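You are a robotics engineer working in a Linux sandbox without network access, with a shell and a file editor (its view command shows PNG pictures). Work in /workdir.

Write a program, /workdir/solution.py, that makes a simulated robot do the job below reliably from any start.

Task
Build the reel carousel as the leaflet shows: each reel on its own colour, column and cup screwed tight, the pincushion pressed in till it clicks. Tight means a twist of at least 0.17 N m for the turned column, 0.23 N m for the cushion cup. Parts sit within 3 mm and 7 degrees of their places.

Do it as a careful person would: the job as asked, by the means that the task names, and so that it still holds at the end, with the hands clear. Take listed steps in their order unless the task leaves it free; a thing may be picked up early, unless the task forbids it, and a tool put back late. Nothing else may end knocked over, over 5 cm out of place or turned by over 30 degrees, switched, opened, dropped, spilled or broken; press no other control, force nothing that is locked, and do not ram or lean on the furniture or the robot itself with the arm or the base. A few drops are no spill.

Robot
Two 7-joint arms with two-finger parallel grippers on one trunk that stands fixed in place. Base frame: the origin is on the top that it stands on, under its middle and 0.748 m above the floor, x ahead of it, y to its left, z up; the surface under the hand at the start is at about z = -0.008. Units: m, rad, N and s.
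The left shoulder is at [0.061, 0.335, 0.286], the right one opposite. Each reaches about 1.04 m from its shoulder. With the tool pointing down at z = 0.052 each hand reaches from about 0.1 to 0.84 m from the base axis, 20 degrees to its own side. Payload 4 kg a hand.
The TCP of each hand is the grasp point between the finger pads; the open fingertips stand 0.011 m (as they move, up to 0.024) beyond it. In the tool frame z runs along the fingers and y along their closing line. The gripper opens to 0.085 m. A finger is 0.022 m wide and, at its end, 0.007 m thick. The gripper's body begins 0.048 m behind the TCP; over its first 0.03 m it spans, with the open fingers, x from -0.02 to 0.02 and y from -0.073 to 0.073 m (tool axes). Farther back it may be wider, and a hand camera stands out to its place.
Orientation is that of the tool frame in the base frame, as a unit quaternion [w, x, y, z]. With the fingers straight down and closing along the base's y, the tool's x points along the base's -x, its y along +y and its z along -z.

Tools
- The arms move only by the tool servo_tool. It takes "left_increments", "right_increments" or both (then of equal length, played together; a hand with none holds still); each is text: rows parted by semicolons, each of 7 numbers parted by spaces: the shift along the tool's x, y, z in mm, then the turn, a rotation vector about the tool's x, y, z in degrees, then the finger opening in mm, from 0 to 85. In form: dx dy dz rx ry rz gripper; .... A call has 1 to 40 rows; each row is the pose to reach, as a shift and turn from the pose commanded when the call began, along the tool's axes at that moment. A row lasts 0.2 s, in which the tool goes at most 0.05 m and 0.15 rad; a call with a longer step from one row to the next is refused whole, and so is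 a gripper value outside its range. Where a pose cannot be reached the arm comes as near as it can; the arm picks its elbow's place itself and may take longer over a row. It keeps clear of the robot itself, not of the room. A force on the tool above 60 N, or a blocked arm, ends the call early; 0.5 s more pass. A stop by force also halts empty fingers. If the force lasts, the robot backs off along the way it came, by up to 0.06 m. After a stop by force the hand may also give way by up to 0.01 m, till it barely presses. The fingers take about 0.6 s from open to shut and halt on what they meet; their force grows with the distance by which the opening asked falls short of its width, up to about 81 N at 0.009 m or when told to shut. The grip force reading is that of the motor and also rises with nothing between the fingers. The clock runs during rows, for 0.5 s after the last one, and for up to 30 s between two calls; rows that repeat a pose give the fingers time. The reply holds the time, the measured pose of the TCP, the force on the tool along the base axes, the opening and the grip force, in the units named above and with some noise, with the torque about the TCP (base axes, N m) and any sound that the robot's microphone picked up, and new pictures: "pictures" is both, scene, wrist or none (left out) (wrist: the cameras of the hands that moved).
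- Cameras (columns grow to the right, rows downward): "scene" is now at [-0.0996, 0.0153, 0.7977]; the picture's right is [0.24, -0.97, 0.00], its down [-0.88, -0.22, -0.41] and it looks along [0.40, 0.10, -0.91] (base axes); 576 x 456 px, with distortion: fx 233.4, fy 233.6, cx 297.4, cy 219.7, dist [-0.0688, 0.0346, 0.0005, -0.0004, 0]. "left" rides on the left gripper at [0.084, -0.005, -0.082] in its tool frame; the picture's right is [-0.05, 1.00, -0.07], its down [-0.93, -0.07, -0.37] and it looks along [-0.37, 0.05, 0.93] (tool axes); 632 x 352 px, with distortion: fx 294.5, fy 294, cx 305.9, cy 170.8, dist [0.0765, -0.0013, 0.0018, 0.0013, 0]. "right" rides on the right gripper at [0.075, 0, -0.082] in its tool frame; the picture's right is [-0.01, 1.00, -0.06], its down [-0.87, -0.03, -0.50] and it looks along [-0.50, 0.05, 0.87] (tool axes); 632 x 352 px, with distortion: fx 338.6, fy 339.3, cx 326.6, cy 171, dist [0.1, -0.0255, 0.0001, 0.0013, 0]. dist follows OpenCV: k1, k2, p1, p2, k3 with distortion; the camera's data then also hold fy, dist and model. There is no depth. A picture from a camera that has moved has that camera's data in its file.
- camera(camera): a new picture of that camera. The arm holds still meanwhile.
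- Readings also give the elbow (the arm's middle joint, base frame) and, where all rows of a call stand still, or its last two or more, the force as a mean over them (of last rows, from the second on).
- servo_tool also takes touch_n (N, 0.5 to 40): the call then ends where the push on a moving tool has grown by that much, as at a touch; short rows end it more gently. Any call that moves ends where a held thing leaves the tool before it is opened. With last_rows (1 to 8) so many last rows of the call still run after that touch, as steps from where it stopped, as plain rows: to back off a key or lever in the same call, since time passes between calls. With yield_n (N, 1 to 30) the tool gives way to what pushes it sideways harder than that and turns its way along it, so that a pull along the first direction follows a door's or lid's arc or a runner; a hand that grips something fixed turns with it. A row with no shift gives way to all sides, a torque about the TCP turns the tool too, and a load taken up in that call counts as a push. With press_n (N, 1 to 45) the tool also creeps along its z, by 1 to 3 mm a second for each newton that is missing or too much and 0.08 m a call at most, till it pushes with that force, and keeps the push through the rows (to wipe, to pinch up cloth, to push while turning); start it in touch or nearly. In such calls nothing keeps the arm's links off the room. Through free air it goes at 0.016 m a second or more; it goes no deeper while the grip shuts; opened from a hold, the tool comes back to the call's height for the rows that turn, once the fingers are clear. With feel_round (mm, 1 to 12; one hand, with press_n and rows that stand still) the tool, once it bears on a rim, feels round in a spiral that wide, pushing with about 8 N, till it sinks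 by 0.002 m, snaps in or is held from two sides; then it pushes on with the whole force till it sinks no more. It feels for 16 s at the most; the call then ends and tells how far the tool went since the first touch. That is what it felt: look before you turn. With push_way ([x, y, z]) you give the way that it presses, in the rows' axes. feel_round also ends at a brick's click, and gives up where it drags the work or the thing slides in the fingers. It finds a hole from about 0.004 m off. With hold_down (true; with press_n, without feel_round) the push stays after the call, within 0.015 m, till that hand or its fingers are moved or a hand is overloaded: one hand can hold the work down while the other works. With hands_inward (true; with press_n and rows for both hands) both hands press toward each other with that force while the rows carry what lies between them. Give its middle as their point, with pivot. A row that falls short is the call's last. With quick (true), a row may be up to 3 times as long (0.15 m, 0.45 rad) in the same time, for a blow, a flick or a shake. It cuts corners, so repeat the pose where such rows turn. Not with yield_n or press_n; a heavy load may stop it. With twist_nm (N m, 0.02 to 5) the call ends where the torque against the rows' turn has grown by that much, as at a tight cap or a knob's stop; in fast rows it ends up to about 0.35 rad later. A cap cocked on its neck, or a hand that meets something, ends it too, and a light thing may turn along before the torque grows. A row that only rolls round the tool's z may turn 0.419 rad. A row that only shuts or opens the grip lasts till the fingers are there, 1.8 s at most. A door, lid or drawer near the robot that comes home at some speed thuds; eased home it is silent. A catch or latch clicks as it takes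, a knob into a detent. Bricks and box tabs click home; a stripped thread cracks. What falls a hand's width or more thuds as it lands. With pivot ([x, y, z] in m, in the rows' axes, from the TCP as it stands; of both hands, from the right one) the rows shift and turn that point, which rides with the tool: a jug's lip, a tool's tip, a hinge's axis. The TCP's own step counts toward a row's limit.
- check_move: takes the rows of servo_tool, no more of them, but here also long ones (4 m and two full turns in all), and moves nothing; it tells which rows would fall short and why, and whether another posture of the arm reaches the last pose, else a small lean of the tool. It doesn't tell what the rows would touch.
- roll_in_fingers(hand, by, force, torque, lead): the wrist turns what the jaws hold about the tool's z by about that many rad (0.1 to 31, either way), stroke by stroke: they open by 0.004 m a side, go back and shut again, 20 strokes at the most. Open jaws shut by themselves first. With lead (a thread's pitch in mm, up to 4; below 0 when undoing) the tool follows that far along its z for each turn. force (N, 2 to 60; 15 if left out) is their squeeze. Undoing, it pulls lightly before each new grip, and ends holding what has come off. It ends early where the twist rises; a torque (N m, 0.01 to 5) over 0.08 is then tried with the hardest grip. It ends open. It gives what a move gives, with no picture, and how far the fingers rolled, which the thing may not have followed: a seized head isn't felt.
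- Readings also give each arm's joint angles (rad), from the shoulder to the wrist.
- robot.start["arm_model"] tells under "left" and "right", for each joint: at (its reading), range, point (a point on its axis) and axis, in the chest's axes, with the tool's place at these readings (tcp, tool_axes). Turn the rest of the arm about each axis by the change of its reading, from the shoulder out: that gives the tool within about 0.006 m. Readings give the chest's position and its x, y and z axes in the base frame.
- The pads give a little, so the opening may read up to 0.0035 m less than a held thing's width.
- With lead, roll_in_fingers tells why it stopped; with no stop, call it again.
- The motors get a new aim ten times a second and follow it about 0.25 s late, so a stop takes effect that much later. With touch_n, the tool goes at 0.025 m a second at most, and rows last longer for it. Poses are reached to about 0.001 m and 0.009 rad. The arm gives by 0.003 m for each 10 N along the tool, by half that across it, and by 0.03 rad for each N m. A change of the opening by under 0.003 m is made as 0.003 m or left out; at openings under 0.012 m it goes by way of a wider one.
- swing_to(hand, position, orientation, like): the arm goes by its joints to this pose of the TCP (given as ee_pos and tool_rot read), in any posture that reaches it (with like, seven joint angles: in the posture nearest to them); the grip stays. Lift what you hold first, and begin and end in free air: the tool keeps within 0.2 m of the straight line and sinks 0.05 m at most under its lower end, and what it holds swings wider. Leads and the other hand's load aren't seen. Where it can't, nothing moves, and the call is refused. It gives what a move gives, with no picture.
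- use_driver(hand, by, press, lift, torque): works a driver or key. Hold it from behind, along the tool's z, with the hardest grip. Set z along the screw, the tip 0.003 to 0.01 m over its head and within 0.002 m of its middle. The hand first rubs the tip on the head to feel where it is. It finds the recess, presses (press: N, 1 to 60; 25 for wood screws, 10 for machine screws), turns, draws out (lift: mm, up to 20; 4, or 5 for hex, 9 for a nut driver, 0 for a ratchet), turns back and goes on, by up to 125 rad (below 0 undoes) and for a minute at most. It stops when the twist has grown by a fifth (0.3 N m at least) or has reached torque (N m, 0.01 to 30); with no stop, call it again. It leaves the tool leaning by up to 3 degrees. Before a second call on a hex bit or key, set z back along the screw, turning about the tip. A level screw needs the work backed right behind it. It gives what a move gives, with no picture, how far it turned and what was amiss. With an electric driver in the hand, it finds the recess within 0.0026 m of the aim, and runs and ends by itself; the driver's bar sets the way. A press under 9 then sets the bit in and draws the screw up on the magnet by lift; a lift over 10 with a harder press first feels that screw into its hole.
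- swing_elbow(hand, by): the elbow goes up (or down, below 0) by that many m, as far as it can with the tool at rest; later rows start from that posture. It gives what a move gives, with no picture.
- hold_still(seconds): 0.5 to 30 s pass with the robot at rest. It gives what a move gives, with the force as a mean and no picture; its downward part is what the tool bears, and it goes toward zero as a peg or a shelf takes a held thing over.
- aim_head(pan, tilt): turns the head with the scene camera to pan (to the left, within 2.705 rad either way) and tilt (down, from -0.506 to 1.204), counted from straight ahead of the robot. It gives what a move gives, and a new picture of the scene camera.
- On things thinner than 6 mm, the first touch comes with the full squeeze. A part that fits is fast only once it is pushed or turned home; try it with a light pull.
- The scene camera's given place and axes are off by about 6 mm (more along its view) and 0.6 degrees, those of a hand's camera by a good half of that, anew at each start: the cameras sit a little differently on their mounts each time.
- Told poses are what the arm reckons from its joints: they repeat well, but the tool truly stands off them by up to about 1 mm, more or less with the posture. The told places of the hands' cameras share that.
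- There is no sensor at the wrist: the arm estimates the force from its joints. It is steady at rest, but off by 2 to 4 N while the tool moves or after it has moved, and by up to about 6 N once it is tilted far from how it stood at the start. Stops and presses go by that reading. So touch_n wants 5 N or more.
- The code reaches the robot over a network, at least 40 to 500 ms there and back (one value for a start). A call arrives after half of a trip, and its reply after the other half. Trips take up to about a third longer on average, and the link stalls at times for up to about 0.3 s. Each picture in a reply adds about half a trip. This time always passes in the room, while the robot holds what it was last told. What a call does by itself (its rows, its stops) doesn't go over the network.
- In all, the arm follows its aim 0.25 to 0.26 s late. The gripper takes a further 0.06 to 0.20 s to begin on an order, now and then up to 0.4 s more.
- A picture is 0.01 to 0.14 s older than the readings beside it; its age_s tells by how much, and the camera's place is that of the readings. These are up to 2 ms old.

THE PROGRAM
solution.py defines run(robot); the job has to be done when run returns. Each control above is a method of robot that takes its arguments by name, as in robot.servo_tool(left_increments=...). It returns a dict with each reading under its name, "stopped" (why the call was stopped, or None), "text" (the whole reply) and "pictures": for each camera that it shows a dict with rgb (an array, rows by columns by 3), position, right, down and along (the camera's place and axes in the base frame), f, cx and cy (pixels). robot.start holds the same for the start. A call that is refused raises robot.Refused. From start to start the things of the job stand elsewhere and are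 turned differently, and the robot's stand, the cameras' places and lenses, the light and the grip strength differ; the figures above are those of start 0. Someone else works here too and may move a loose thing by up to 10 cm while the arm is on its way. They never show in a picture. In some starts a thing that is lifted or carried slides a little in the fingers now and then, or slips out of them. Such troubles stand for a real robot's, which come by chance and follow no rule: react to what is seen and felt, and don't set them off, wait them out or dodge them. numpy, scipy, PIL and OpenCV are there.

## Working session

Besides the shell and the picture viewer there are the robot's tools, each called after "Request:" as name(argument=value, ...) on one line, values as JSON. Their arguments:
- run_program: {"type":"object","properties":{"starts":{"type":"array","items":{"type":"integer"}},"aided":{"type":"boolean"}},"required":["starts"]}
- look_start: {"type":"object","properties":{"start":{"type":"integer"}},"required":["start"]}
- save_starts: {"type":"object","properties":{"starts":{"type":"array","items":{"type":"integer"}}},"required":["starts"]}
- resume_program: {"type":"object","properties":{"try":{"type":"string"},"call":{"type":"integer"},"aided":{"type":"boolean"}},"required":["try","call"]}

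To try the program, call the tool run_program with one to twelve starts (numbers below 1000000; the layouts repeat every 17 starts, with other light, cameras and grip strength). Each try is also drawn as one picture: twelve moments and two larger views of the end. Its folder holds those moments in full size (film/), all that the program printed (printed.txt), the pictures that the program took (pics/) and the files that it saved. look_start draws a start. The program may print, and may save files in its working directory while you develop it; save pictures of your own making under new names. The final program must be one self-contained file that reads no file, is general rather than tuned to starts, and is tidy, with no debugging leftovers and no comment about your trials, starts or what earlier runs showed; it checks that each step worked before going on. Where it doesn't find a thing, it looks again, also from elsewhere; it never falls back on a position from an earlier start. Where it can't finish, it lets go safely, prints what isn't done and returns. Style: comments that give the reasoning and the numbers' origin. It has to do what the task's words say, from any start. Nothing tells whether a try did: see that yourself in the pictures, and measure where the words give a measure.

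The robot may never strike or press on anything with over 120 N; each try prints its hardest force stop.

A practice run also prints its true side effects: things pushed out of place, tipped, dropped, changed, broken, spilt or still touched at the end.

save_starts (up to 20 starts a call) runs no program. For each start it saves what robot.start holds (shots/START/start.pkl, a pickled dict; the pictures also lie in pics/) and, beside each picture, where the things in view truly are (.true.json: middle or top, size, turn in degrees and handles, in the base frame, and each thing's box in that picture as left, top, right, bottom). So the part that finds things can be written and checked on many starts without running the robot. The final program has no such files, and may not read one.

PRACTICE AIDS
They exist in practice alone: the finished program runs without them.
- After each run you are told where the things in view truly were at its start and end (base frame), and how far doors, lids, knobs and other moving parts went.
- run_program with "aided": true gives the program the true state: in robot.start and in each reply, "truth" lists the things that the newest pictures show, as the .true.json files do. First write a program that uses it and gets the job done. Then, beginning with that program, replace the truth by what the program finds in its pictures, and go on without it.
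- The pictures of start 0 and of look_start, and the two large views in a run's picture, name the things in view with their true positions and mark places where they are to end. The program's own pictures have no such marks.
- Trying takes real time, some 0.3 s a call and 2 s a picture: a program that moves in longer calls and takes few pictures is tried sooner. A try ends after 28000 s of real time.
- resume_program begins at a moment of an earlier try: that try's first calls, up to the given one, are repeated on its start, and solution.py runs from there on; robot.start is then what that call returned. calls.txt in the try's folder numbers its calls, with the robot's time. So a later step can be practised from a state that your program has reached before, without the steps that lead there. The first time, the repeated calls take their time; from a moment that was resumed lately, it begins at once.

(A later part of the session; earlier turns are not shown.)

View /workdir/dev/m0.png

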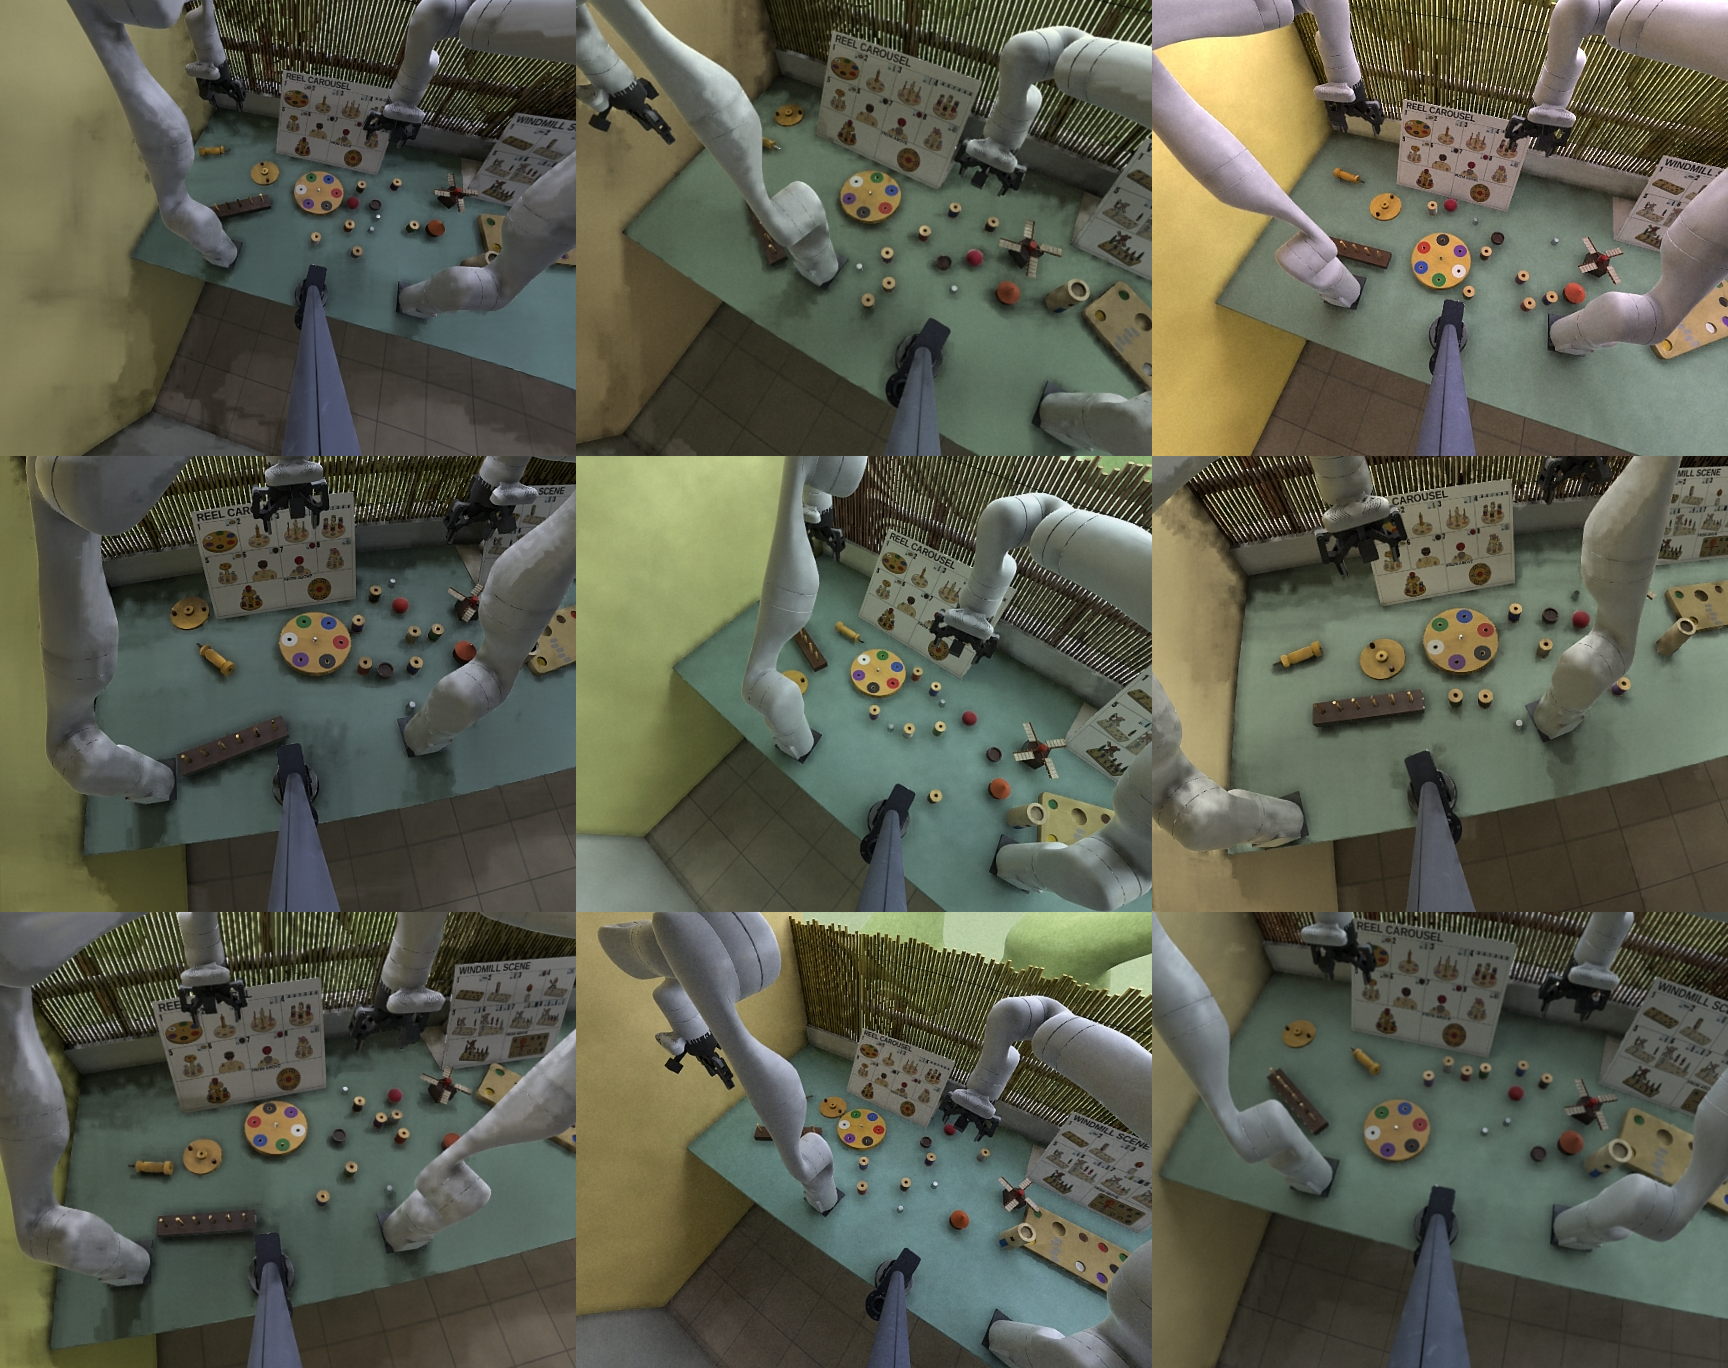

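View /workdir/dev/m1.png

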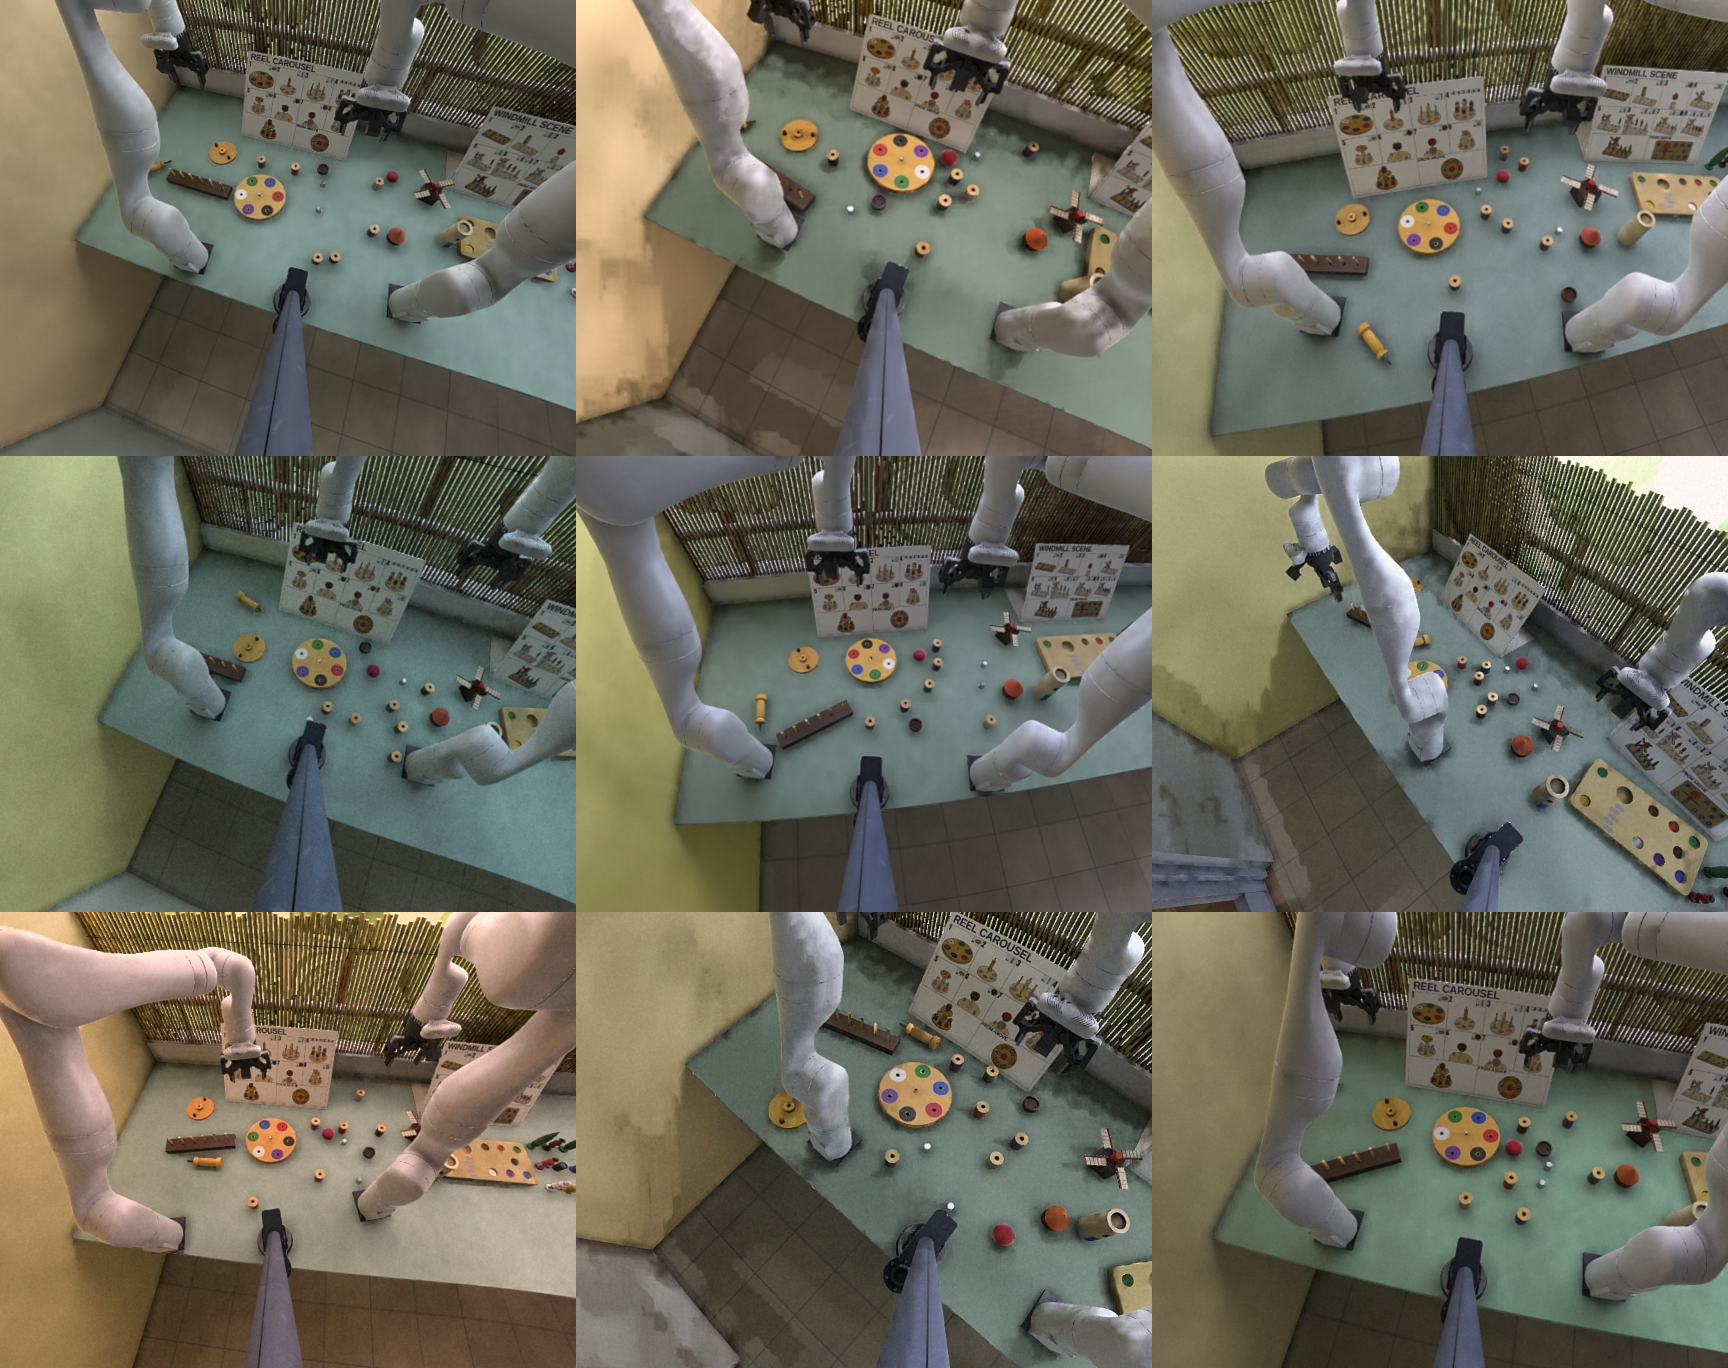

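```bash
cd /workdir && python3 - <<'E'
import json,collections
S=collections.defaultdict(list)
for s in range(20):
    T={}
    for c in ['scene','left','right']:
        j=json.load(open(f'shots/{s}/pics/000_{c}.true.json'))
        for t in j['things']:
            T[t['name']]=t
            for k in t:
                if k not in('name','centre','size','yaw','tilt','foot_top_z','box'): print(k,t)
    for n,t in T.items(): S[n].append(tuple(t['size']))
for n,v in S.items(): print(n,collections.Counter(v).most_common(20))
import pickle
for s in range(0,20,2):
    d=pickle.load(open(f'shots/{s}/start.pkl','rb'))
    for c in ['left','right']:
        p=d['pictures'][c]; print(s,c,(p['position']-d[c+'_ee_pos']).round(3),p['along'],p['f'],p['rgb'].shape)
E
```

```text
carousel base [((0.195, 0.195, 0.036), 4), ((0.175, 0.175, 0.032), 3), ((0.178, 0.178, 0.033), 3), ((0.189, 0.189, 0.035), 2), ((0.198, 0.198, 0.037), 1), ((0.182, 0.182, 0.034), 1), ((0.177, 0.177, 0.033), 1), ((0.197, 0.197, 0.036), 1), ((0.172, 0.172, 0.032), 1), ((0.186, 0.186, 0.034), 1), ((0.188, 0.188, 0.035), 1), ((0.199, 0.199, 0.037), 1)]
red cotton reel [((0.034, 0.034, 0.044), 3), ((0.031, 0.031, 0.04), 3), ((0.033, 0.033, 0.043), 3), ((0.031, 0.031, 0.041), 3), ((0.034, 0.034, 0.045), 2), ((0.032, 0.032, 0.042), 1), ((0.03, 0.03, 0.04), 1), ((0.03, 0.03, 0.039), 1), ((0.032, 0.032, 0.043), 1), ((0.035, 0.035, 0.045), 1)]
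reel dowel [((0.008, 0.008, 0.068), 4), ((0.008, 0.008, 0.061), 3), ((0.008, 0.008, 0.066), 2), ((0.009, 0.009, 0.069), 2), ((0.008, 0.008, 0.062), 2), ((0.008, 0.008, 0.065), 2), ((0.008, 0.008, 0.063), 1), ((0.009, 0.009, 0.068), 1)]
blue cotton reel [((0.034, 0.034, 0.044), 3), ((0.031, 0.031, 0.04), 3), ((0.033, 0.033, 0.043), 3), ((0.034, 0.034, 0.045), 3), ((0.031, 0.031, 0.041), 3), ((0.032, 0.032, 0.042), 1), ((0.03, 0.03, 0.04), 1), ((0.03, 0.03, 0.039), 1), ((0.032, 0.032, 0.043), 1), ((0.035, 0.035, 0.045), 1)]
green cotton reel [((0.034, 0.034, 0.044), 3), ((0.031, 0.031, 0.04), 3), ((0.033, 0.033, 0.043), 3), ((0.034, 0.034, 0.045), 3), ((0.031, 0.031, 0.041), 3), ((0.032, 0.032, 0.042), 1), ((0.03, 0.03, 0.04), 1), ((0.03, 0.03, 0.039), 1), ((0.032, 0.032, 0.043), 1), ((0.035, 0.035, 0.045), 1)]
white cotton reel [((0.034, 0.034, 0.044), 3), ((0.031, 0.031, 0.04), 3), ((0.033, 0.033, 0.043), 3), ((0.034, 0.034, 0.045), 3), ((0.031, 0.031, 0.041), 3), ((0.032, 0.032, 0.042), 1), ((0.03, 0.03, 0.04), 1), ((0.03, 0.03, 0.039), 1), ((0.032, 0.032, 0.043), 1), ((0.035, 0.035, 0.045), 1)]
purple cotton reel [((0.034, 0.034, 0.044), 3), ((0.031, 0.031, 0.04), 3), ((0.033, 0.033, 0.043), 3), ((0.034, 0.034, 0.045), 3), ((0.031, 0.031, 0.041), 3), ((0.032, 0.032, 0.042), 1), ((0.03, 0.03, 0.04), 1), ((0.03, 0.03, 0.039), 1), ((0.032, 0.032, 0.043), 1), ((0.035, 0.035, 0.045), 1)]
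black cotton reel [((0.034, 0.034, 0.044), 3), ((0.031, 0.031, 0.04), 3), ((0.033, 0.033, 0.043), 3), ((0.034, 0.034, 0.045), 3), ((0.031, 0.031, 0.041), 3), ((0.032, 0.032, 0.042), 1), ((0.03, 0.03, 0.04), 1), ((0.03, 0.03, 0.039), 1), ((0.032, 0.032, 0.043), 1), ((0.035, 0.035, 0.045), 1)]
thimble shelf [((0.108, 0.108, 0.021), 4), ((0.118, 0.118, 0.023), 3), ((0.107, 0.107, 0.021), 3), ((0.115, 0.115, 0.023), 2), ((0.121, 0.121, 0.024), 2), ((0.111, 0.111, 0.022), 1), ((0.119, 0.119, 0.023), 1), ((0.12, 0.12, 0.024), 1), ((0.105, 0.105, 0.021), 1), ((0.113, 0.113, 0.022), 1), ((0.115, 0.115, 0.022), 1)]
steel thimble [((0.02, 0.02, 0.025), 7), ((0.019, 0.019, 0.023), 4), ((0.018, 0.018, 0.023), 3), ((0.021, 0.021, 0.026), 3), ((0.019, 0.019, 0.024), 2), ((0.018, 0.018, 0.022), 1)]
turned column [((0.038, 0.038, 0.131), 3), ((0.037, 0.037, 0.127), 2), ((0.035, 0.035, 0.12), 2), ((0.034, 0.034, 0.118), 2), ((0.036, 0.036, 0.123), 1), ((0.038, 0.038, 0.132), 1), ((0.034, 0.034, 0.116), 1)]
cushion cup [((0.044, 0.044, 0.027), 1), ((0.043, 0.043, 0.027), 1), ((0.042, 0.042, 0.026), 1), ((0.04, 0.04, 0.025), 1), ((0.045, 0.045, 0.028), 1), ((0.041, 0.041, 0.025), 1), ((0.039, 0.039, 0.024), 1)]
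red pincushion [((0.05, 0.05, 0.038), 2), ((0.045, 0.045, 0.034), 2), ((0.046, 0.046, 0.035), 1), ((0.044, 0.044, 0.033), 1)]
leaflet [((0.442, 0.203, 0.279), 1), ((0.418, 0.192, 0.264), 1), ((0.397, 0.182, 0.251), 1), ((0.408, 0.187, 0.258), 1), ((0.399, 0.183, 0.252), 1)]
dowel holder [((0.264, 0.053, 0.025), 1), ((0.241, 0.048, 0.023), 1), ((0.234, 0.047, 0.022), 1)]
mill roof [((0.055, 0.055, 0.064), 1), ((0.057, 0.057, 0.066), 1), ((0.064, 0.064, 0.074), 1)]
sail cross [((0.138, 0.138, 0.068), 1)]
sail holder [((0.056, 0.056, 0.043), 1)]
0 left [-0.083 -0.005  0.083] [ 0.3709  0.0479 -0.9275] 294.5 (352, 632, 3)
0 right [-0.075 -0.001  0.082] [ 0.4992  0.0465 -0.8652] 338.6 (352, 632, 3)
2 left [-0.078  0.005  0.084] [ 0.4581 -0.0423 -0.8878] 314.1 (352, 632, 3)
2 right [-0.079 -0.001  0.082] [ 0.4465  0.0644 -0.8925] 296.0 (352, 632, 3)
4 left [-0.077  0.001  0.082] [ 0.3912 -0.0443 -0.9193] 318.5 (352, 632, 3)
4 right [-0.08  -0.006  0.082] [ 0.4233 -0.0272 -0.9056] 343.5 (352, 632, 3)
6 left [-0.076 -0.004  0.08 ] [ 0.4199  0.0202 -0.9074] 281.9 (352, 632, 3)
6 right [-0.077 -0.002  0.082] [ 0.391  -0.0472 -0.9192] 331.9 (352, 632, 3)
8 left [-0.078 -0.004  0.084] [ 0.4799  0.0504 -0.8758] 327.4 (352, 632, 3)
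8 right [-0.081 -0.005  0.082] [ 0.4152  0.0553 -0.9081] 321.7 (352, 632, 3)
10 left [-0.079 -0.002  0.083] [ 0.4974  0.023  -0.8672] 300.0 (352, 632, 3)
10 right [-0.082  0.005  0.086] [ 0.4179  0.0272 -0.9081] 306.2 (352, 632, 3)
12 left [-0.079 -0.003  0.083] [ 0.3576 -0.0395 -0.9331] 321.7 (352, 632, 3)
12 right [-0.082  0.002  0.084] [ 0.4888  0.0133 -0.8723] 317.3 (352, 632, 3)
14 left [-0.084  0.004  0.083] [ 0.4263 -0.0106 -0.9045] 295.2 (352, 632, 3)
14 right [-0.079 -0.005  0.081] [ 0.4536 -0.0586 -0.8893] 336.9 (352, 632, 3)
16 left [-0.079 -0.005  0.086] [ 0.3944 -0.0525 -0.9175] 282.5 (352, 632, 3)
16 right [-0.085 -0.004  0.083] [ 0.3598 -0.0122 -0.933 ] 320.6 (352, 632, 3)
18 left [-0.079  0.003  0.081] [ 0.4956  0.0087 -0.8685] 325.0 (352, 632, 3)
18 right [-0.083  0.005  0.083] [ 0.3701  0.0327 -0.9285] 298.5 (352, 632, 3)
```

```bash
cd /workdir && cat > dev/xlib.py <<'E'
import numpy as np, pickle, time
from scipy.spatial.transform import Rotation as Rot
from PIL import Image
def q2R(q): return Rot.from_quat([q[1],q[2],q[3],q[0]]).as_matrix()
def R2q(R):
    x,y,z,w=Rot.from_matrix(R).as_quat(); return [float(w),float(x),float(y),float(z)]
DOWN=np.diag([-1.,1,-1])
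def Rz(a): return Rot.from_rotvec([0,0,a]).as_matrix()
def Ry(a): return Rot.from_rotvec([0,a,0]).as_matrix()
def Rx(a): return Rot.from_rotvec([a,0,0]).as_matrix()
def down(yaw): return Rz(yaw)@DOWN
class X:
    def __init__(s,robot):
        s.r=robot; s.s=robot.start; s.g={h:s.s[h+'_width']*1000 for h in('left','right')}
        for h in s.g: s.g[h]=min(85,s.g[h])
        s.n=0
    def pose(s,h): return np.array(s.s[h+'_ee_pos']),q2R(s.s[h+'_tool_rot'])
    def call(s,name,**k):
        r=getattr(s.r,name)(**k)
        if 'left_ee_pos' in r: s.s=r
        return r
    def rows(s,h,p,R,g,v=0.045,w=0.14,hold=0):
        p0,R0=s.pose(h)
        d=R0.T@(np.array(p)-p0); rv=Rot.from_matrix(R0.T@R).as_rotvec()
        n=int(max(1,np.ceil(np.linalg.norm(d)/v),np.ceil(np.linalg.norm(rv)/w)))
        fr=[(i+1)/n for i in range(n)]+[1]*hold
        return [list(d*f*1000)+list(np.degrees(rv)*f)+[g] for f in fr]
    def txt(s,rows): return ';'.join(' '.join(f'{v:.3f}' for v in r) for r in rows)
    def go(s,h,p=None,R=None,g=None,v=0.045,w=0.14,hold=0,**k):
        p0,R0=s.pose(h)
        if p is None:p=p0
        if R is None:R=R0
        if g is not None:s.g[h]=g
        while True:
            rows=s.rows(h,p,R,s.g[h],v,w,hold)
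            r=s.call('servo_tool',**{h+'_increments':s.txt(rows[:40])},**k)
            if len(rows)<=40 or r['stopped']: return r
    def rel(s,h,rows,**k):
        s.g[h]=rows[-1][6]
        return s.call('servo_tool',**{h+'_increments':s.txt(rows)},**k)
    def grip(s,h,g):
        return s.rel(h,[[0]*6+[g]])
    def show(s,h,tag=''):
        r=s.s
        print(tag,'t',r['clock'],'p',r[h+'_ee_pos'],'q',r[h+'_tool_rot'],'F',r[h+'_force'],'M',r[h+'_moment'],'w',r[h+'_width'],'gf',r[h+'_grip_force'],'stop',r['stopped'])
    def cam(s,h,tag=None):
        r=s.r.camera(camera=h); p=r['pictures'][h]
        if tag:
            pickle.dump(dict(p,state={k:v for k,v in s.s.items() if k!='pictures'},truth=r.get('truth')),open(f'{tag}.pkl','wb'))
        s.last=r
        return p
    def mount(s,h):
        p=s.cam(h); t,R=s.pose(h)
        return R.T@(p['position']-t), R.T@np.c_[p['right'],p['down'],p['along']]
    def lookpose(s,h,target,dist,yaw,elev,m):
        # camera looks at target from dist, heading yaw, elev below the horizon
        al=np.array([np.cos(yaw)*np.cos(elev),np.sin(yaw)*np.cos(elev),-np.sin(elev)])
        ri=np.array([-np.sin(yaw),np.cos(yaw),0]); dn=np.cross(al,ri)
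        R=np.c_[ri,dn,al]@m[1].T
        return np.array(target)-al*dist-R@m[0],R
E
cat > dev/x1.py <<'E'
def run(robot):
    x=X(robot)
    print(robot.start.get('truth'))
    mr=x.mount('right'); ml=x.mount('left')
    print(x.last['text'])
    k=0
    for z,xx in((0.2,0.66),(0.10,0.59)):
        for y in(-0.05,0.06,0.17):
            p,R=x.lookpose('right',[xx+0.015,y,z+0.02],0.24,0,0.65,mr)
            r=x.go('right',p,R,hold=1); x.show('right'); x.cam('right',f'leaf{k}');k+=1
    print(r['text'])
    x.go('right',[0.4,-0.1,0.25],down(0))
    for n,t in(('cup',[0.382,-0.164,0.005]),('cush',[0.368,-0.079,0.01]),('thim',[0.276,-0.164,0.004]),('base',[0.384,0.059,0.01])):
        for e in(1.5,0.9):
            p,R=x.lookpose('right',t,0.21 if n!='base' else 0.25,0,e,mr)
            x.go('right',p,R,hold=1); x.show('right'); x.cam('right',f'{n}{e}')
    x.go('right',[0.4,-0.2,0.25],down(0))
    for n,t in(('col',[0.479,0.539,0.009]),('shelf',[0.427,0.296,0.003]),('hold',[0.25,0.33,0.02])):
        for e in(1.5,0.9):
            p,R=x.lookpose('left',t,0.21 if n!='hold' else 0.25,0 if n!='hold' else -2,e,ml)
            x.go('left',p,R,hold=1); x.show('left'); x.cam('left',f'{n}{e}')
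    print(x.last['truth'])
E
cat dev/xlib.py dev/x1.py > solution.py
```

```text
(no output)
```

Request:
run_program(starts=[0], aided=true)

```text
start 0: the program ran to its end; ended at 54 s after 44 calls; force stops 0; side effects: none; picture: runs/003_start0/film.png
truly, at the start (base frame, m): carousel base middle [0.384, 0.059, 0.01], turned -83.0 degrees; red cotton reel middle [0.265, -0.079, 0.014], turned 67.0 degrees; reel dowel middle [0.206, 0.407, 0.032], turned -113.0 degrees; blue cotton reel middle [0.174, -0.12, 0.014], turned -153.0 degrees; green cotton reel middle [0.321, -0.308, 0.014], turned -72.0 degrees; white cotton reel middle [0.189, 0.028, 0.014], turned 20.0 degrees; purple cotton reel middle [0.491, -0.233, 0.014], turned -168.0 degrees; black cotton reel middle [0.445, -0.099, 0.014], turned 172.0 degrees; thimble shelf middle [0.427, 0.296, 0.003], turned 33.0 degrees; steel thimble middle [0.276, -0.164, 0.004], turned -11.0 degrees; steel thimble middle [0.333, -0.18, 0.004], turned 47.0 degrees; turned column middle [0.479, 0.539, 0.009], turned -69.0 degrees; cushion cup middle [0.382, -0.164, 0.005], turned 11.0 degrees; red pincushion middle [0.368, -0.079, 0.01], turned 83.0 degrees; leaflet middle [0.638, 0.059, 0.131], turned -91.0 degrees; dowel holder middle [0.236, 0.352, 0.004], turned -62.0 degrees
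truly, at the end (base frame, m): carousel base middle [0.384, 0.059, 0.01], turned -83.0 degrees; reel dowel middle [0.186, 0.445, 0.032], turned 144.0 degrees; red cotton reel middle [0.265, -0.079, 0.014], turned 67.0 degrees; reel dowel middle [0.206, 0.407, 0.032], turned -113.0 degrees; blue cotton reel middle [0.174, -0.12, 0.014], turned -153.0 degrees; reel dowel middle [0.226, 0.37, 0.032], turned -7.0 degrees; green cotton reel middle [0.321, -0.308, 0.014], turned -72.0 degrees; reel dowel middle [0.246, 0.333, 0.032], turned -71.0 degrees; white cotton reel middle [0.189, 0.028, 0.014], turned 20.0 degrees; reel dowel middle [0.266, 0.296, 0.032], turned -102.0 degrees; purple cotton reel middle [0.491, -0.233, 0.014], turned -168.0 degrees; reel dowel middle [0.286, 0.258, 0.032], turned 143.0 degrees; black cotton reel middle [0.445, -0.099, 0.014], turned 172.0 degrees; thimble shelf middle [0.427, 0.296, 0.003], turned 33.0 degrees; steel thimble middle [0.276, -0.164, 0.004], turned -11.0 degrees; steel thimble middle [0.333, -0.18, 0.004], turned 47.0 degrees
 stop None
 t 53.3 p [0.2736, 0.3759, 0.1597] q [0.047, 0.823, 0.547, -0.148] F [-0.5, 0.1, 2.4] M [0.04, -0.04, 0.12] w 0.0853 gf 0.1 stop None
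[{'name': 'carousel base', 'centre': [0.384, 0.059, 0.01], 'size': [0.195, 0.195, 0.036], 'yaw': -83.0, 'tilt': 0, 'foot_top_z': [-0.008, 0.027]}, {'name': 'reel dowel', 'centre': [0.186, 0.445, 0.032], 'size': [0.008, 0.008, 0.068], 'yaw': 144.0, 'tilt': 0, 'foot_top_z': [-0.002, 0.066]}, {'name': 'red cotton reel', 'centre': [0.265, -0.079, 0.014], 'size': [0.034, 0.034, 0.044], 'yaw': 67.0, 'tilt': 0, 'foot_top_z': [-0.008, 0.036]}, {'name': 'reel dowel', 'centre': [0.206, 0.407, 0.032], 'size': [0.008, 0.008, 0.068], 'yaw': -113.0, 'tilt': 0, 'foot_top_z': [-0.002, 0.066]}, {'name': 'blue cotton reel', 'centre': [0.174, -0.12, 0.014], 'size': [0.034, 0.034, 0.044], 'yaw': -153.0, 'tilt': 0, 'foot_top_z': [-0.008, 0.036]}, {'name': 'reel dowel', 'centre': [0.226, 0.37, 0.032], 'size': [0.008, 0.008, 0.068], 'yaw': -7.0, 'tilt': 0, 'foot_top_z': [-0.002, 0.066]}, {'name': 'green cotton reel', 'centre': [0.321, -0.308, 0.014], 'size': [0.034, 0.034, 0.044], 'yaw': -72.0, 'tilt': 0, 'foot_top_z': [-0.008, 0.036]}, {'name': 'reel dowel', 'centre': [0.246, 0.333, 0.032], 'size': [0.008, 0.008, 0.068], 'yaw': -71.0, 'tilt': 0, 'foot_top_z': [-0.002, 0.066]}, {'name': 'white cotton reel', 'centre': [0.189, 0.028, 0.014], 'size': [0.034, 0.034, 0.044], 'yaw': 20.0, 'tilt': 0, 'foot_top_z': [-0.008, 0.036]}, {'name': 'reel dowel', 'centre': [0.266, 0.296, 0.032], 'size': [0.008, 0.008, 0.068], 'yaw': -102.0, 'tilt': 0, 'foot_top_z': [-0.002, 0.066]}, {'name': 'purple cotton reel', 'centre': [0.491, -0.233, 0.014], 'size': [0.034, 0.034, 0.044], 'yaw': -168.0, 'tilt': 0, 'foot_top_z': [-0.008, 0.036]}, {'name': 'reel dowel', 'centre': [0.286, 0.258, 0.032], 'size': [0.008, 0.008, 0.068], 'yaw': 143.0, 'tilt': 0, 'foot_top_z': [-0.002, 0.066]}, {'name': 'black cotton reel', 'centre':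 [0.445, -0.099, 0.014], 'size': [0.034, 0.034, 0.044], 'yaw': 172.0, 'tilt': 0, 'foot_top_z': [-0.008, 0.036]}, {'name': 'thimble shelf', 'centre': [0.427, 0.296, 0.003], 'size': [0.118, 0.118, 0.023], 'yaw': 33.0, 'tilt': 0, 'foot_top_z': [-0.008, 0.015]}, {'name': 'steel thimble', 'centre': [0.276, -0.164, 0.004], 'size': [0.02, 0.02, 0.025], 'yaw': -11.0, 'tilt': 0, 'foot_top_z': [-0.008, 0.017]}, {'name': 'steel thimble', 'centre': [0.333, -0.18, 0.004], 'size': [0.02, 0.02, 0.025], 'yaw': 47.0, 'tilt': 0, 'foot_top_z': [-0.008, 0.017]}]
```

```bash
cd /workdir; ls runs/003_start0 runs/003_start0/pics; cut -c1-400 runs/003_start0/printed.txt; head -20 runs/003_start0/calls.txt | cut -c1-200
cat > dev/mont.py <<'E'
import sys,pickle,numpy as np,cv2
from PIL import Image
# usage: mont.py out cols scale [flip] files
out,cols,sc=sys.argv[1],int(sys.argv[2]),float(sys.argv[3]); fs=sys.argv[4:]
flip=fs[0]=='flip'
if flip: fs=fs[1:]
ims=[]
for f in fs:
    a=pickle.load(open(f,'rb'))['rgb'] if f.endswith('pkl') else np.array(Image.open(f).convert('RGB'))
    if flip:a=a[::-1,::-1]
    a=cv2.resize(np.ascontiguousarray(a),None,fx=sc,fy=sc,interpolation=cv2.INTER_CUBIC if sc>=1 else cv2.INTER_AREA)
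    cv2.putText(a,f.split('/')[-1][:-4],(4,14),0,0.45,(255,255,0),1)
    ims.append(a)
H=max(a.shape[0] for a in ims);W=max(a.shape[1] for a in ims)
R=(len(ims)+cols-1)//cols
M=np.zeros((R*H,cols*W,3),np.uint8)
for i,a in enumerate(ims): M[i//cols*H:i//cols*H+a.shape[0],i%cols*W:i%cols*W+a.shape[1]]=a
Image.fromarray(M).save(out)
E
python3 dev/mont.py dev/a.png 2 1.5 flip runs/003_start0/leaf{2,0,5,3}.pkl
```

```text
runs/003_start0:
base0.9.pkl
base1.5.pkl
calls.txt
col0.9.pkl
col1.5.pkl
cup0.9.pkl
cup1.5.pkl
cush0.9.pkl
cush1.5.pkl
film
film.png
hold0.9.pkl
hold1.5.pkl
leaf0.pkl
leaf1.pkl
leaf2.pkl
leaf3.pkl
leaf4.pkl
leaf5.pkl
pics
printed.txt
shelf0.9.pkl
shelf1.5.pkl
solution.py
thim0.9.pkl
thim1.5.pkl

runs/003_start0/pics:
000_left.json
000_left.png
000_right.json
000_right.png
000_scene.json
000_scene.png
001_right.json
001_right.png
002_left.json
002_left.png
004_right.json
004_right.png
006_right.json
006_right.png
009_right.json
009_right.png
011_right.json
011_right.png
013_right.json
013_right.png
016_right.json
016_right.png
019_right.json
019_right.png
022_right.json
022_right.png
024_right.json
024_right.png
026_right.json
026_right.png
029_right.json
029_right.png
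031_right.json
031_right.png
034_right.json
034_right.png
036_right.json
036_right.png
040_left.json
040_left.png
042_left.json
042_left.png
044_left.json
044_left.png
047_left.json
047_left.png
050_left.json
050_left.png
052_left.json
052_left.png
[{'name': 'carousel base', 'centre': [0.384, 0.059, 0.01], 'size': [0.195, 0.195, 0.036], 'yaw': -83.0, 'tilt': 0, 'foot_top_z': [-0.008, 0.027]}, {'name': 'red cotton reel', 'centre': [0.265, -0.079, 0.014], 'size': [0.034, 0.034, 0.044], 'yaw': 67.0, 'tilt': 0, 'foot_top_z': [-0.008, 0.036]}, {'name': 'reel dowel', 'centre': [0.206, 0.407, 0.032], 'size': [0.008, 0.008, 0.068], 'yaw': -113.0, 't
taken
 t 2.3 p [0.5853, -0.0537, 0.3192] q [0.197, 0.002, 0.98, -0.03] F [-0.9, -0.6, 0.1] M [-0.14, 0.05, 0.09] w 0.0853 gf 0.3 stop None
 t 4.2 p [0.5852, 0.0569, 0.3178] q [0.199, 0.003, 0.98, -0.029] F [-1.6, -0.9, -0.1] M [-0.15, -0.25, -0.04] w 0.0853 gf 0.0 stop None
 t 6.2 p [0.5854, 0.1661, 0.3195] q [0.199, 0.002, 0.98, -0.028] F [-1.2, -0.9, -1.5] M [-0.19, -0.11, 0.15] w 0.0853 gf 0.2 stop None
 t 9.1 p [0.5142, -0.0536, 0.2192] q [0.198, 0.007, 0.98, -0.028] F [-0.9, 0.2, 0.3] M [-0.39, 0.07, -0.12] w 0.0853 gf 0.0 stop None
 t 11.0 p [0.5148, 0.0577, 0.2175] q [0.196, -0.001, 0.98, -0.03] F [-1.0, 0.0, 0.0] M [-0.19, 0.02, -0.02] w 0.0853 gf 0.1 stop None
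 t 13.0 p [0.5149, 0.1661, 0.2188] q [0.198, 0.003, 0.98, -0.029] F [-0.7, -0.3, -0.8] M [-0.25, -0.12, -0.11] w 0.0853 gf 0.1 stop None
clock: 13.0
left_ee_pos: [0.4753, 0.4087, 0.2708]
left_tool_rot: [0.0, 0.001, 1.0, 0.0]
left_force: [-0.2, -0.1, 0.0]
left_moment: [0.04, -0.02, -0.01]
left_width: 0.0853
left_grip_force: 0.1
left_joint angles: [0.232, 0.33, 0.579, 1.625, -0.188, 1.244, -2.758]
left_elbow: [0.1971, 0.3042, 0.683]
right_ee_pos: [0.5149, 0.1661, 0.2188]
right_tool_rot: [0.198, 0.003, 0.98, -0.029]
right_force: [-0.7, -0.3, -0.8]
right_moment: [-0.25, -0.12, -0.11]
right_width: 0.0853
right_grip_force: 0.1
right_joint angles: [0.852, 0.845, -0.339, 0.969, 0.663, 1.269, 1.895]
right_elbow: [0.271, -0.0979, 0.5673]
right joints allow a turn about the tool's z of: [5.585, -1.222]
chest position: [0.0, -0.0, 0.286]
chest axes: [[1.0, 0.0, 0.0], [0.0, 1.0, 0.0], [0.0, 0.0, 1.0]]
head pan, tilt: [0.246, 1.147]
 t 17.4 p [0.3988, -0.1678, 0.1072] q [-0.227, -0.009, 0.973, -0.028] F [0.3, 0.4, 0.2] M [-0.07, 0.05, 0.13] w 0.0853 gf 0.0 stop None
 t 19.7 p [0.3381, -0.1669, 0.1002] q [0.077, -0.003, 0.997, -0.032] F [-1.9, -0.2, -1.0] M [-0.11, -0.24, 0.03] w 0.0853 gf 0.0 stop None
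 t 21.9 p [0.3846, -0.0835, 0.1122] q [-0.225, -0.009, 0.974, -0.025] F [0.7, -0.7, -1.6] M [0.01, 0.18, 0.01] w 0.0853 gf 0.0 stop None
 t 24.2 p [0.3247, -0.0819, 0.1044] q [0.074, -0.001, 0.997, -0.029] F [-1.9, -3.0, 0.0] M [0.24, -0.16, 0.03] w 0.0853 gf 0.0 stop None
 t 26.5 p [0.293, -0.1674, 0.1065] q [-0.221, -0.009, 0.975, -0.028] F [-0.3, -0.2, -0.1] M [-0.03, -0.16, 0.1] w 0.0853 gf 0.0 stop None
 t 28.9 p [0.2313, -0.1677, 0.0983] q [0.072, 0.002, 0.997, -0.03] F [-0.6, -1.1, -0.6] M [0.03, 0.0, -0.03] w 0.0853 gf 0.1 stop None
 t 31.8 p [0.3983, 0.0559, 0.1524] q [-0.222, -0.01, 0.975, -0.029] F [-0.7, -1.0, 0.9] M [0.28, -0.1, -0.06] w 0.0853 gf 0.0 stop None
 t 34.0 p [0.3153, 0.0558, 0.136] q [0.074, 0.0, 0.997, -0.026] F [0.0, 0.1, -0.5] M [-0.35, 0.16, -0.08] w 0.0853 gf 0.0 stop None
 t 38.8 p [0.5178, 0.5426, 0.114] q [-0.154, -0.029, 0.987, -0.033] F [-0.7, 0.9, 1.9] M [-0.11, -0.01, 0.09] w 0.0853 gf 0.0 stop None
 t 41.1 p [0.4529, 0.5418, 0.1186] q [0.145, -0.021, 0.989, -0.038] F [2.5, 0.7, 0.8] M [-0.08, 0.51, -0.04] w 0.0853 gf 0.1 stop None
 t 43.7 p [0.4649, 0.2987, 0.1073] q [-0.152, -0.029, 0.987, -0.03] F [1.7, 0.6, 2.3] M [0.0, 0.23, 0.09] w 0.0853 gf 0.1 stop None
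 t 46.0 p [0.4006, 0.3003, 0.1126] q [0.145, -0.017, 0.988, -0.042] F [1.5, -1.9, 0.6] M [0.25, 0.38, 0.09] w 0.0853 gf 0.1 stop None
 t 50.3 p [0.238, 0.2942, 0.1644] q [-0.112, 0.812, 0.561, 0.115] F [1.0, 1.0, 2.3] M [-0.09, 0.31, 0.09] w 0.0853 gf 0.1 stop None
 t 53.3 p [0.2736, 0.3759, 0.1597] q [0.047, 0.823, 0.547, -0.148] F [-0.5, 0.1, 2.4] M [0.04, -0.04, 0.12] w 0.0853 gf 0.1 stop None
[{'name': 'carousel base', 'centre': [0.384, 0.059, 0.01], 'size': [0.195, 0.195, 0.036], 'yaw': -83.0, 'tilt': 0, 'foot_top_z': [-0.008, 0.027]}, {'name': 'reel dowel', 'centre': [0.186, 0.445, 0.032], 'size': [0.008, 0.008, 0.068], 'yaw': 144.0, 'tilt': 0, 'foot_top_z': [-0.002, 0.066]}, {'name': 'red cotton reel', 'centre': [0.265, -0.079, 0.014], 'size': [0.034, 0.034, 0.044], 'yaw': 67.0, 'ti
1 0.1 s camera
2 0.5 s camera
3 2.3 s servo_tool
4 2.5 s camera
5 4.2 s servo_tool
6 4.4 s camera
7 6.2 s servo_tool
8 6.5 s camera
9 9.1 s servo_tool
10 9.3 s camera
11 11.0 s servo_tool
12 11.2 s camera
13 13.0 s servo_tool
14 13.2 s camera
15 15.7 s servo_tool
16 17.4 s servo_tool
17 17.6 s camera
18 19.7 s servo_tool
19 19.9 s camera
20 21.9 s servo_tool
```

View /workdir/dev/a.png

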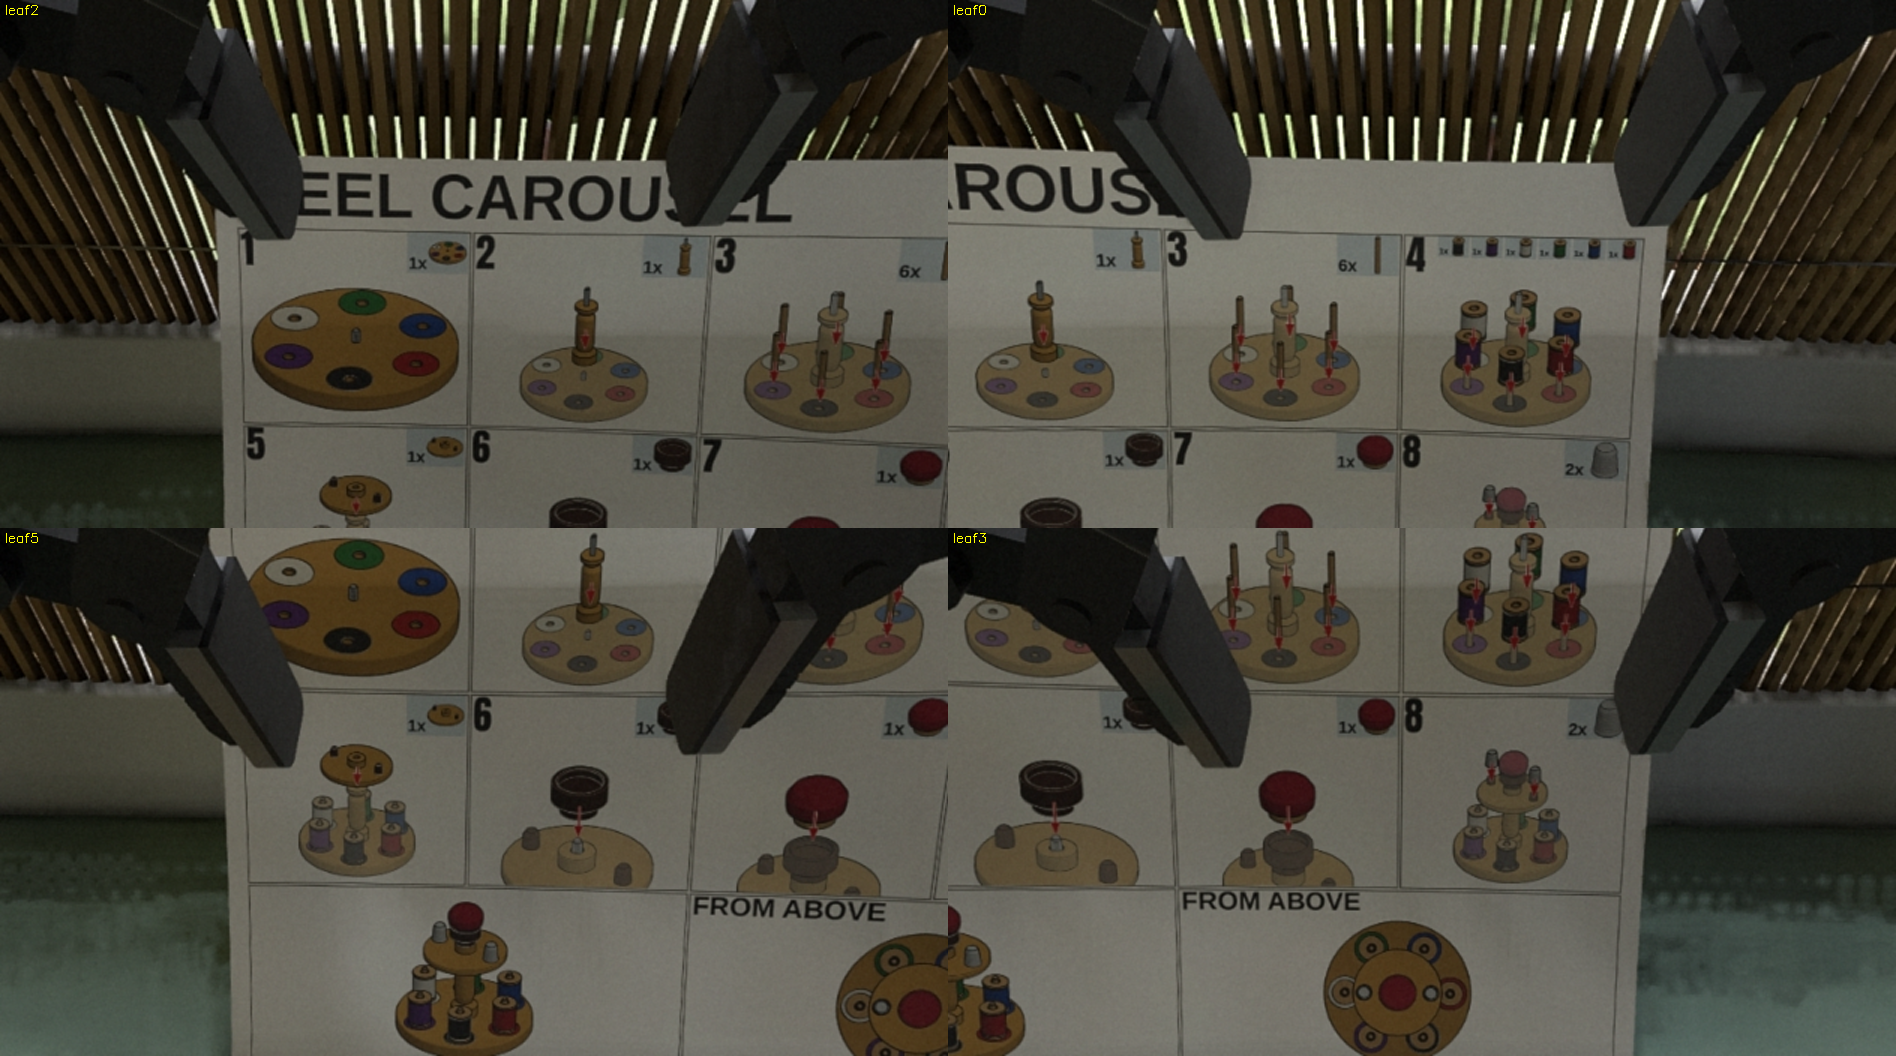

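```bash
cd /workdir && cat > dev/crop.py <<'E'
import sys,pickle,numpy as np,cv2
from PIL import Image
ims=[]
for n in ['cup','cush','thim','col','shelf']:
    for e in(1.5,0.9):
        p=pickle.load(open(f'runs/003_start0/{n}{e}.pkl','rb'))
        r=55 if n in('cup','cush','thim') else 110
        a=p['rgb'][int(p['cy'])-r:int(p['cy'])+r,int(p['cx'])-r:int(p['cx'])+r][::-1,::-1]
        a=(255*(a/255.)**0.7).astype(np.uint8)
        ims.append(cv2.resize(a,(380,380),interpolation=cv2.INTER_CUBIC))
Image.fromarray(np.vstack([np.hstack(ims[0::2]),np.hstack(ims[1::2])])).save('dev/a.png')
E
python3 dev/crop.py; python3 dev/mont.py dev/b.png 2 1.4 flip runs/003_start0/{base,hold}{1.5,0.9}.pkl
```

```text
(no output)
```

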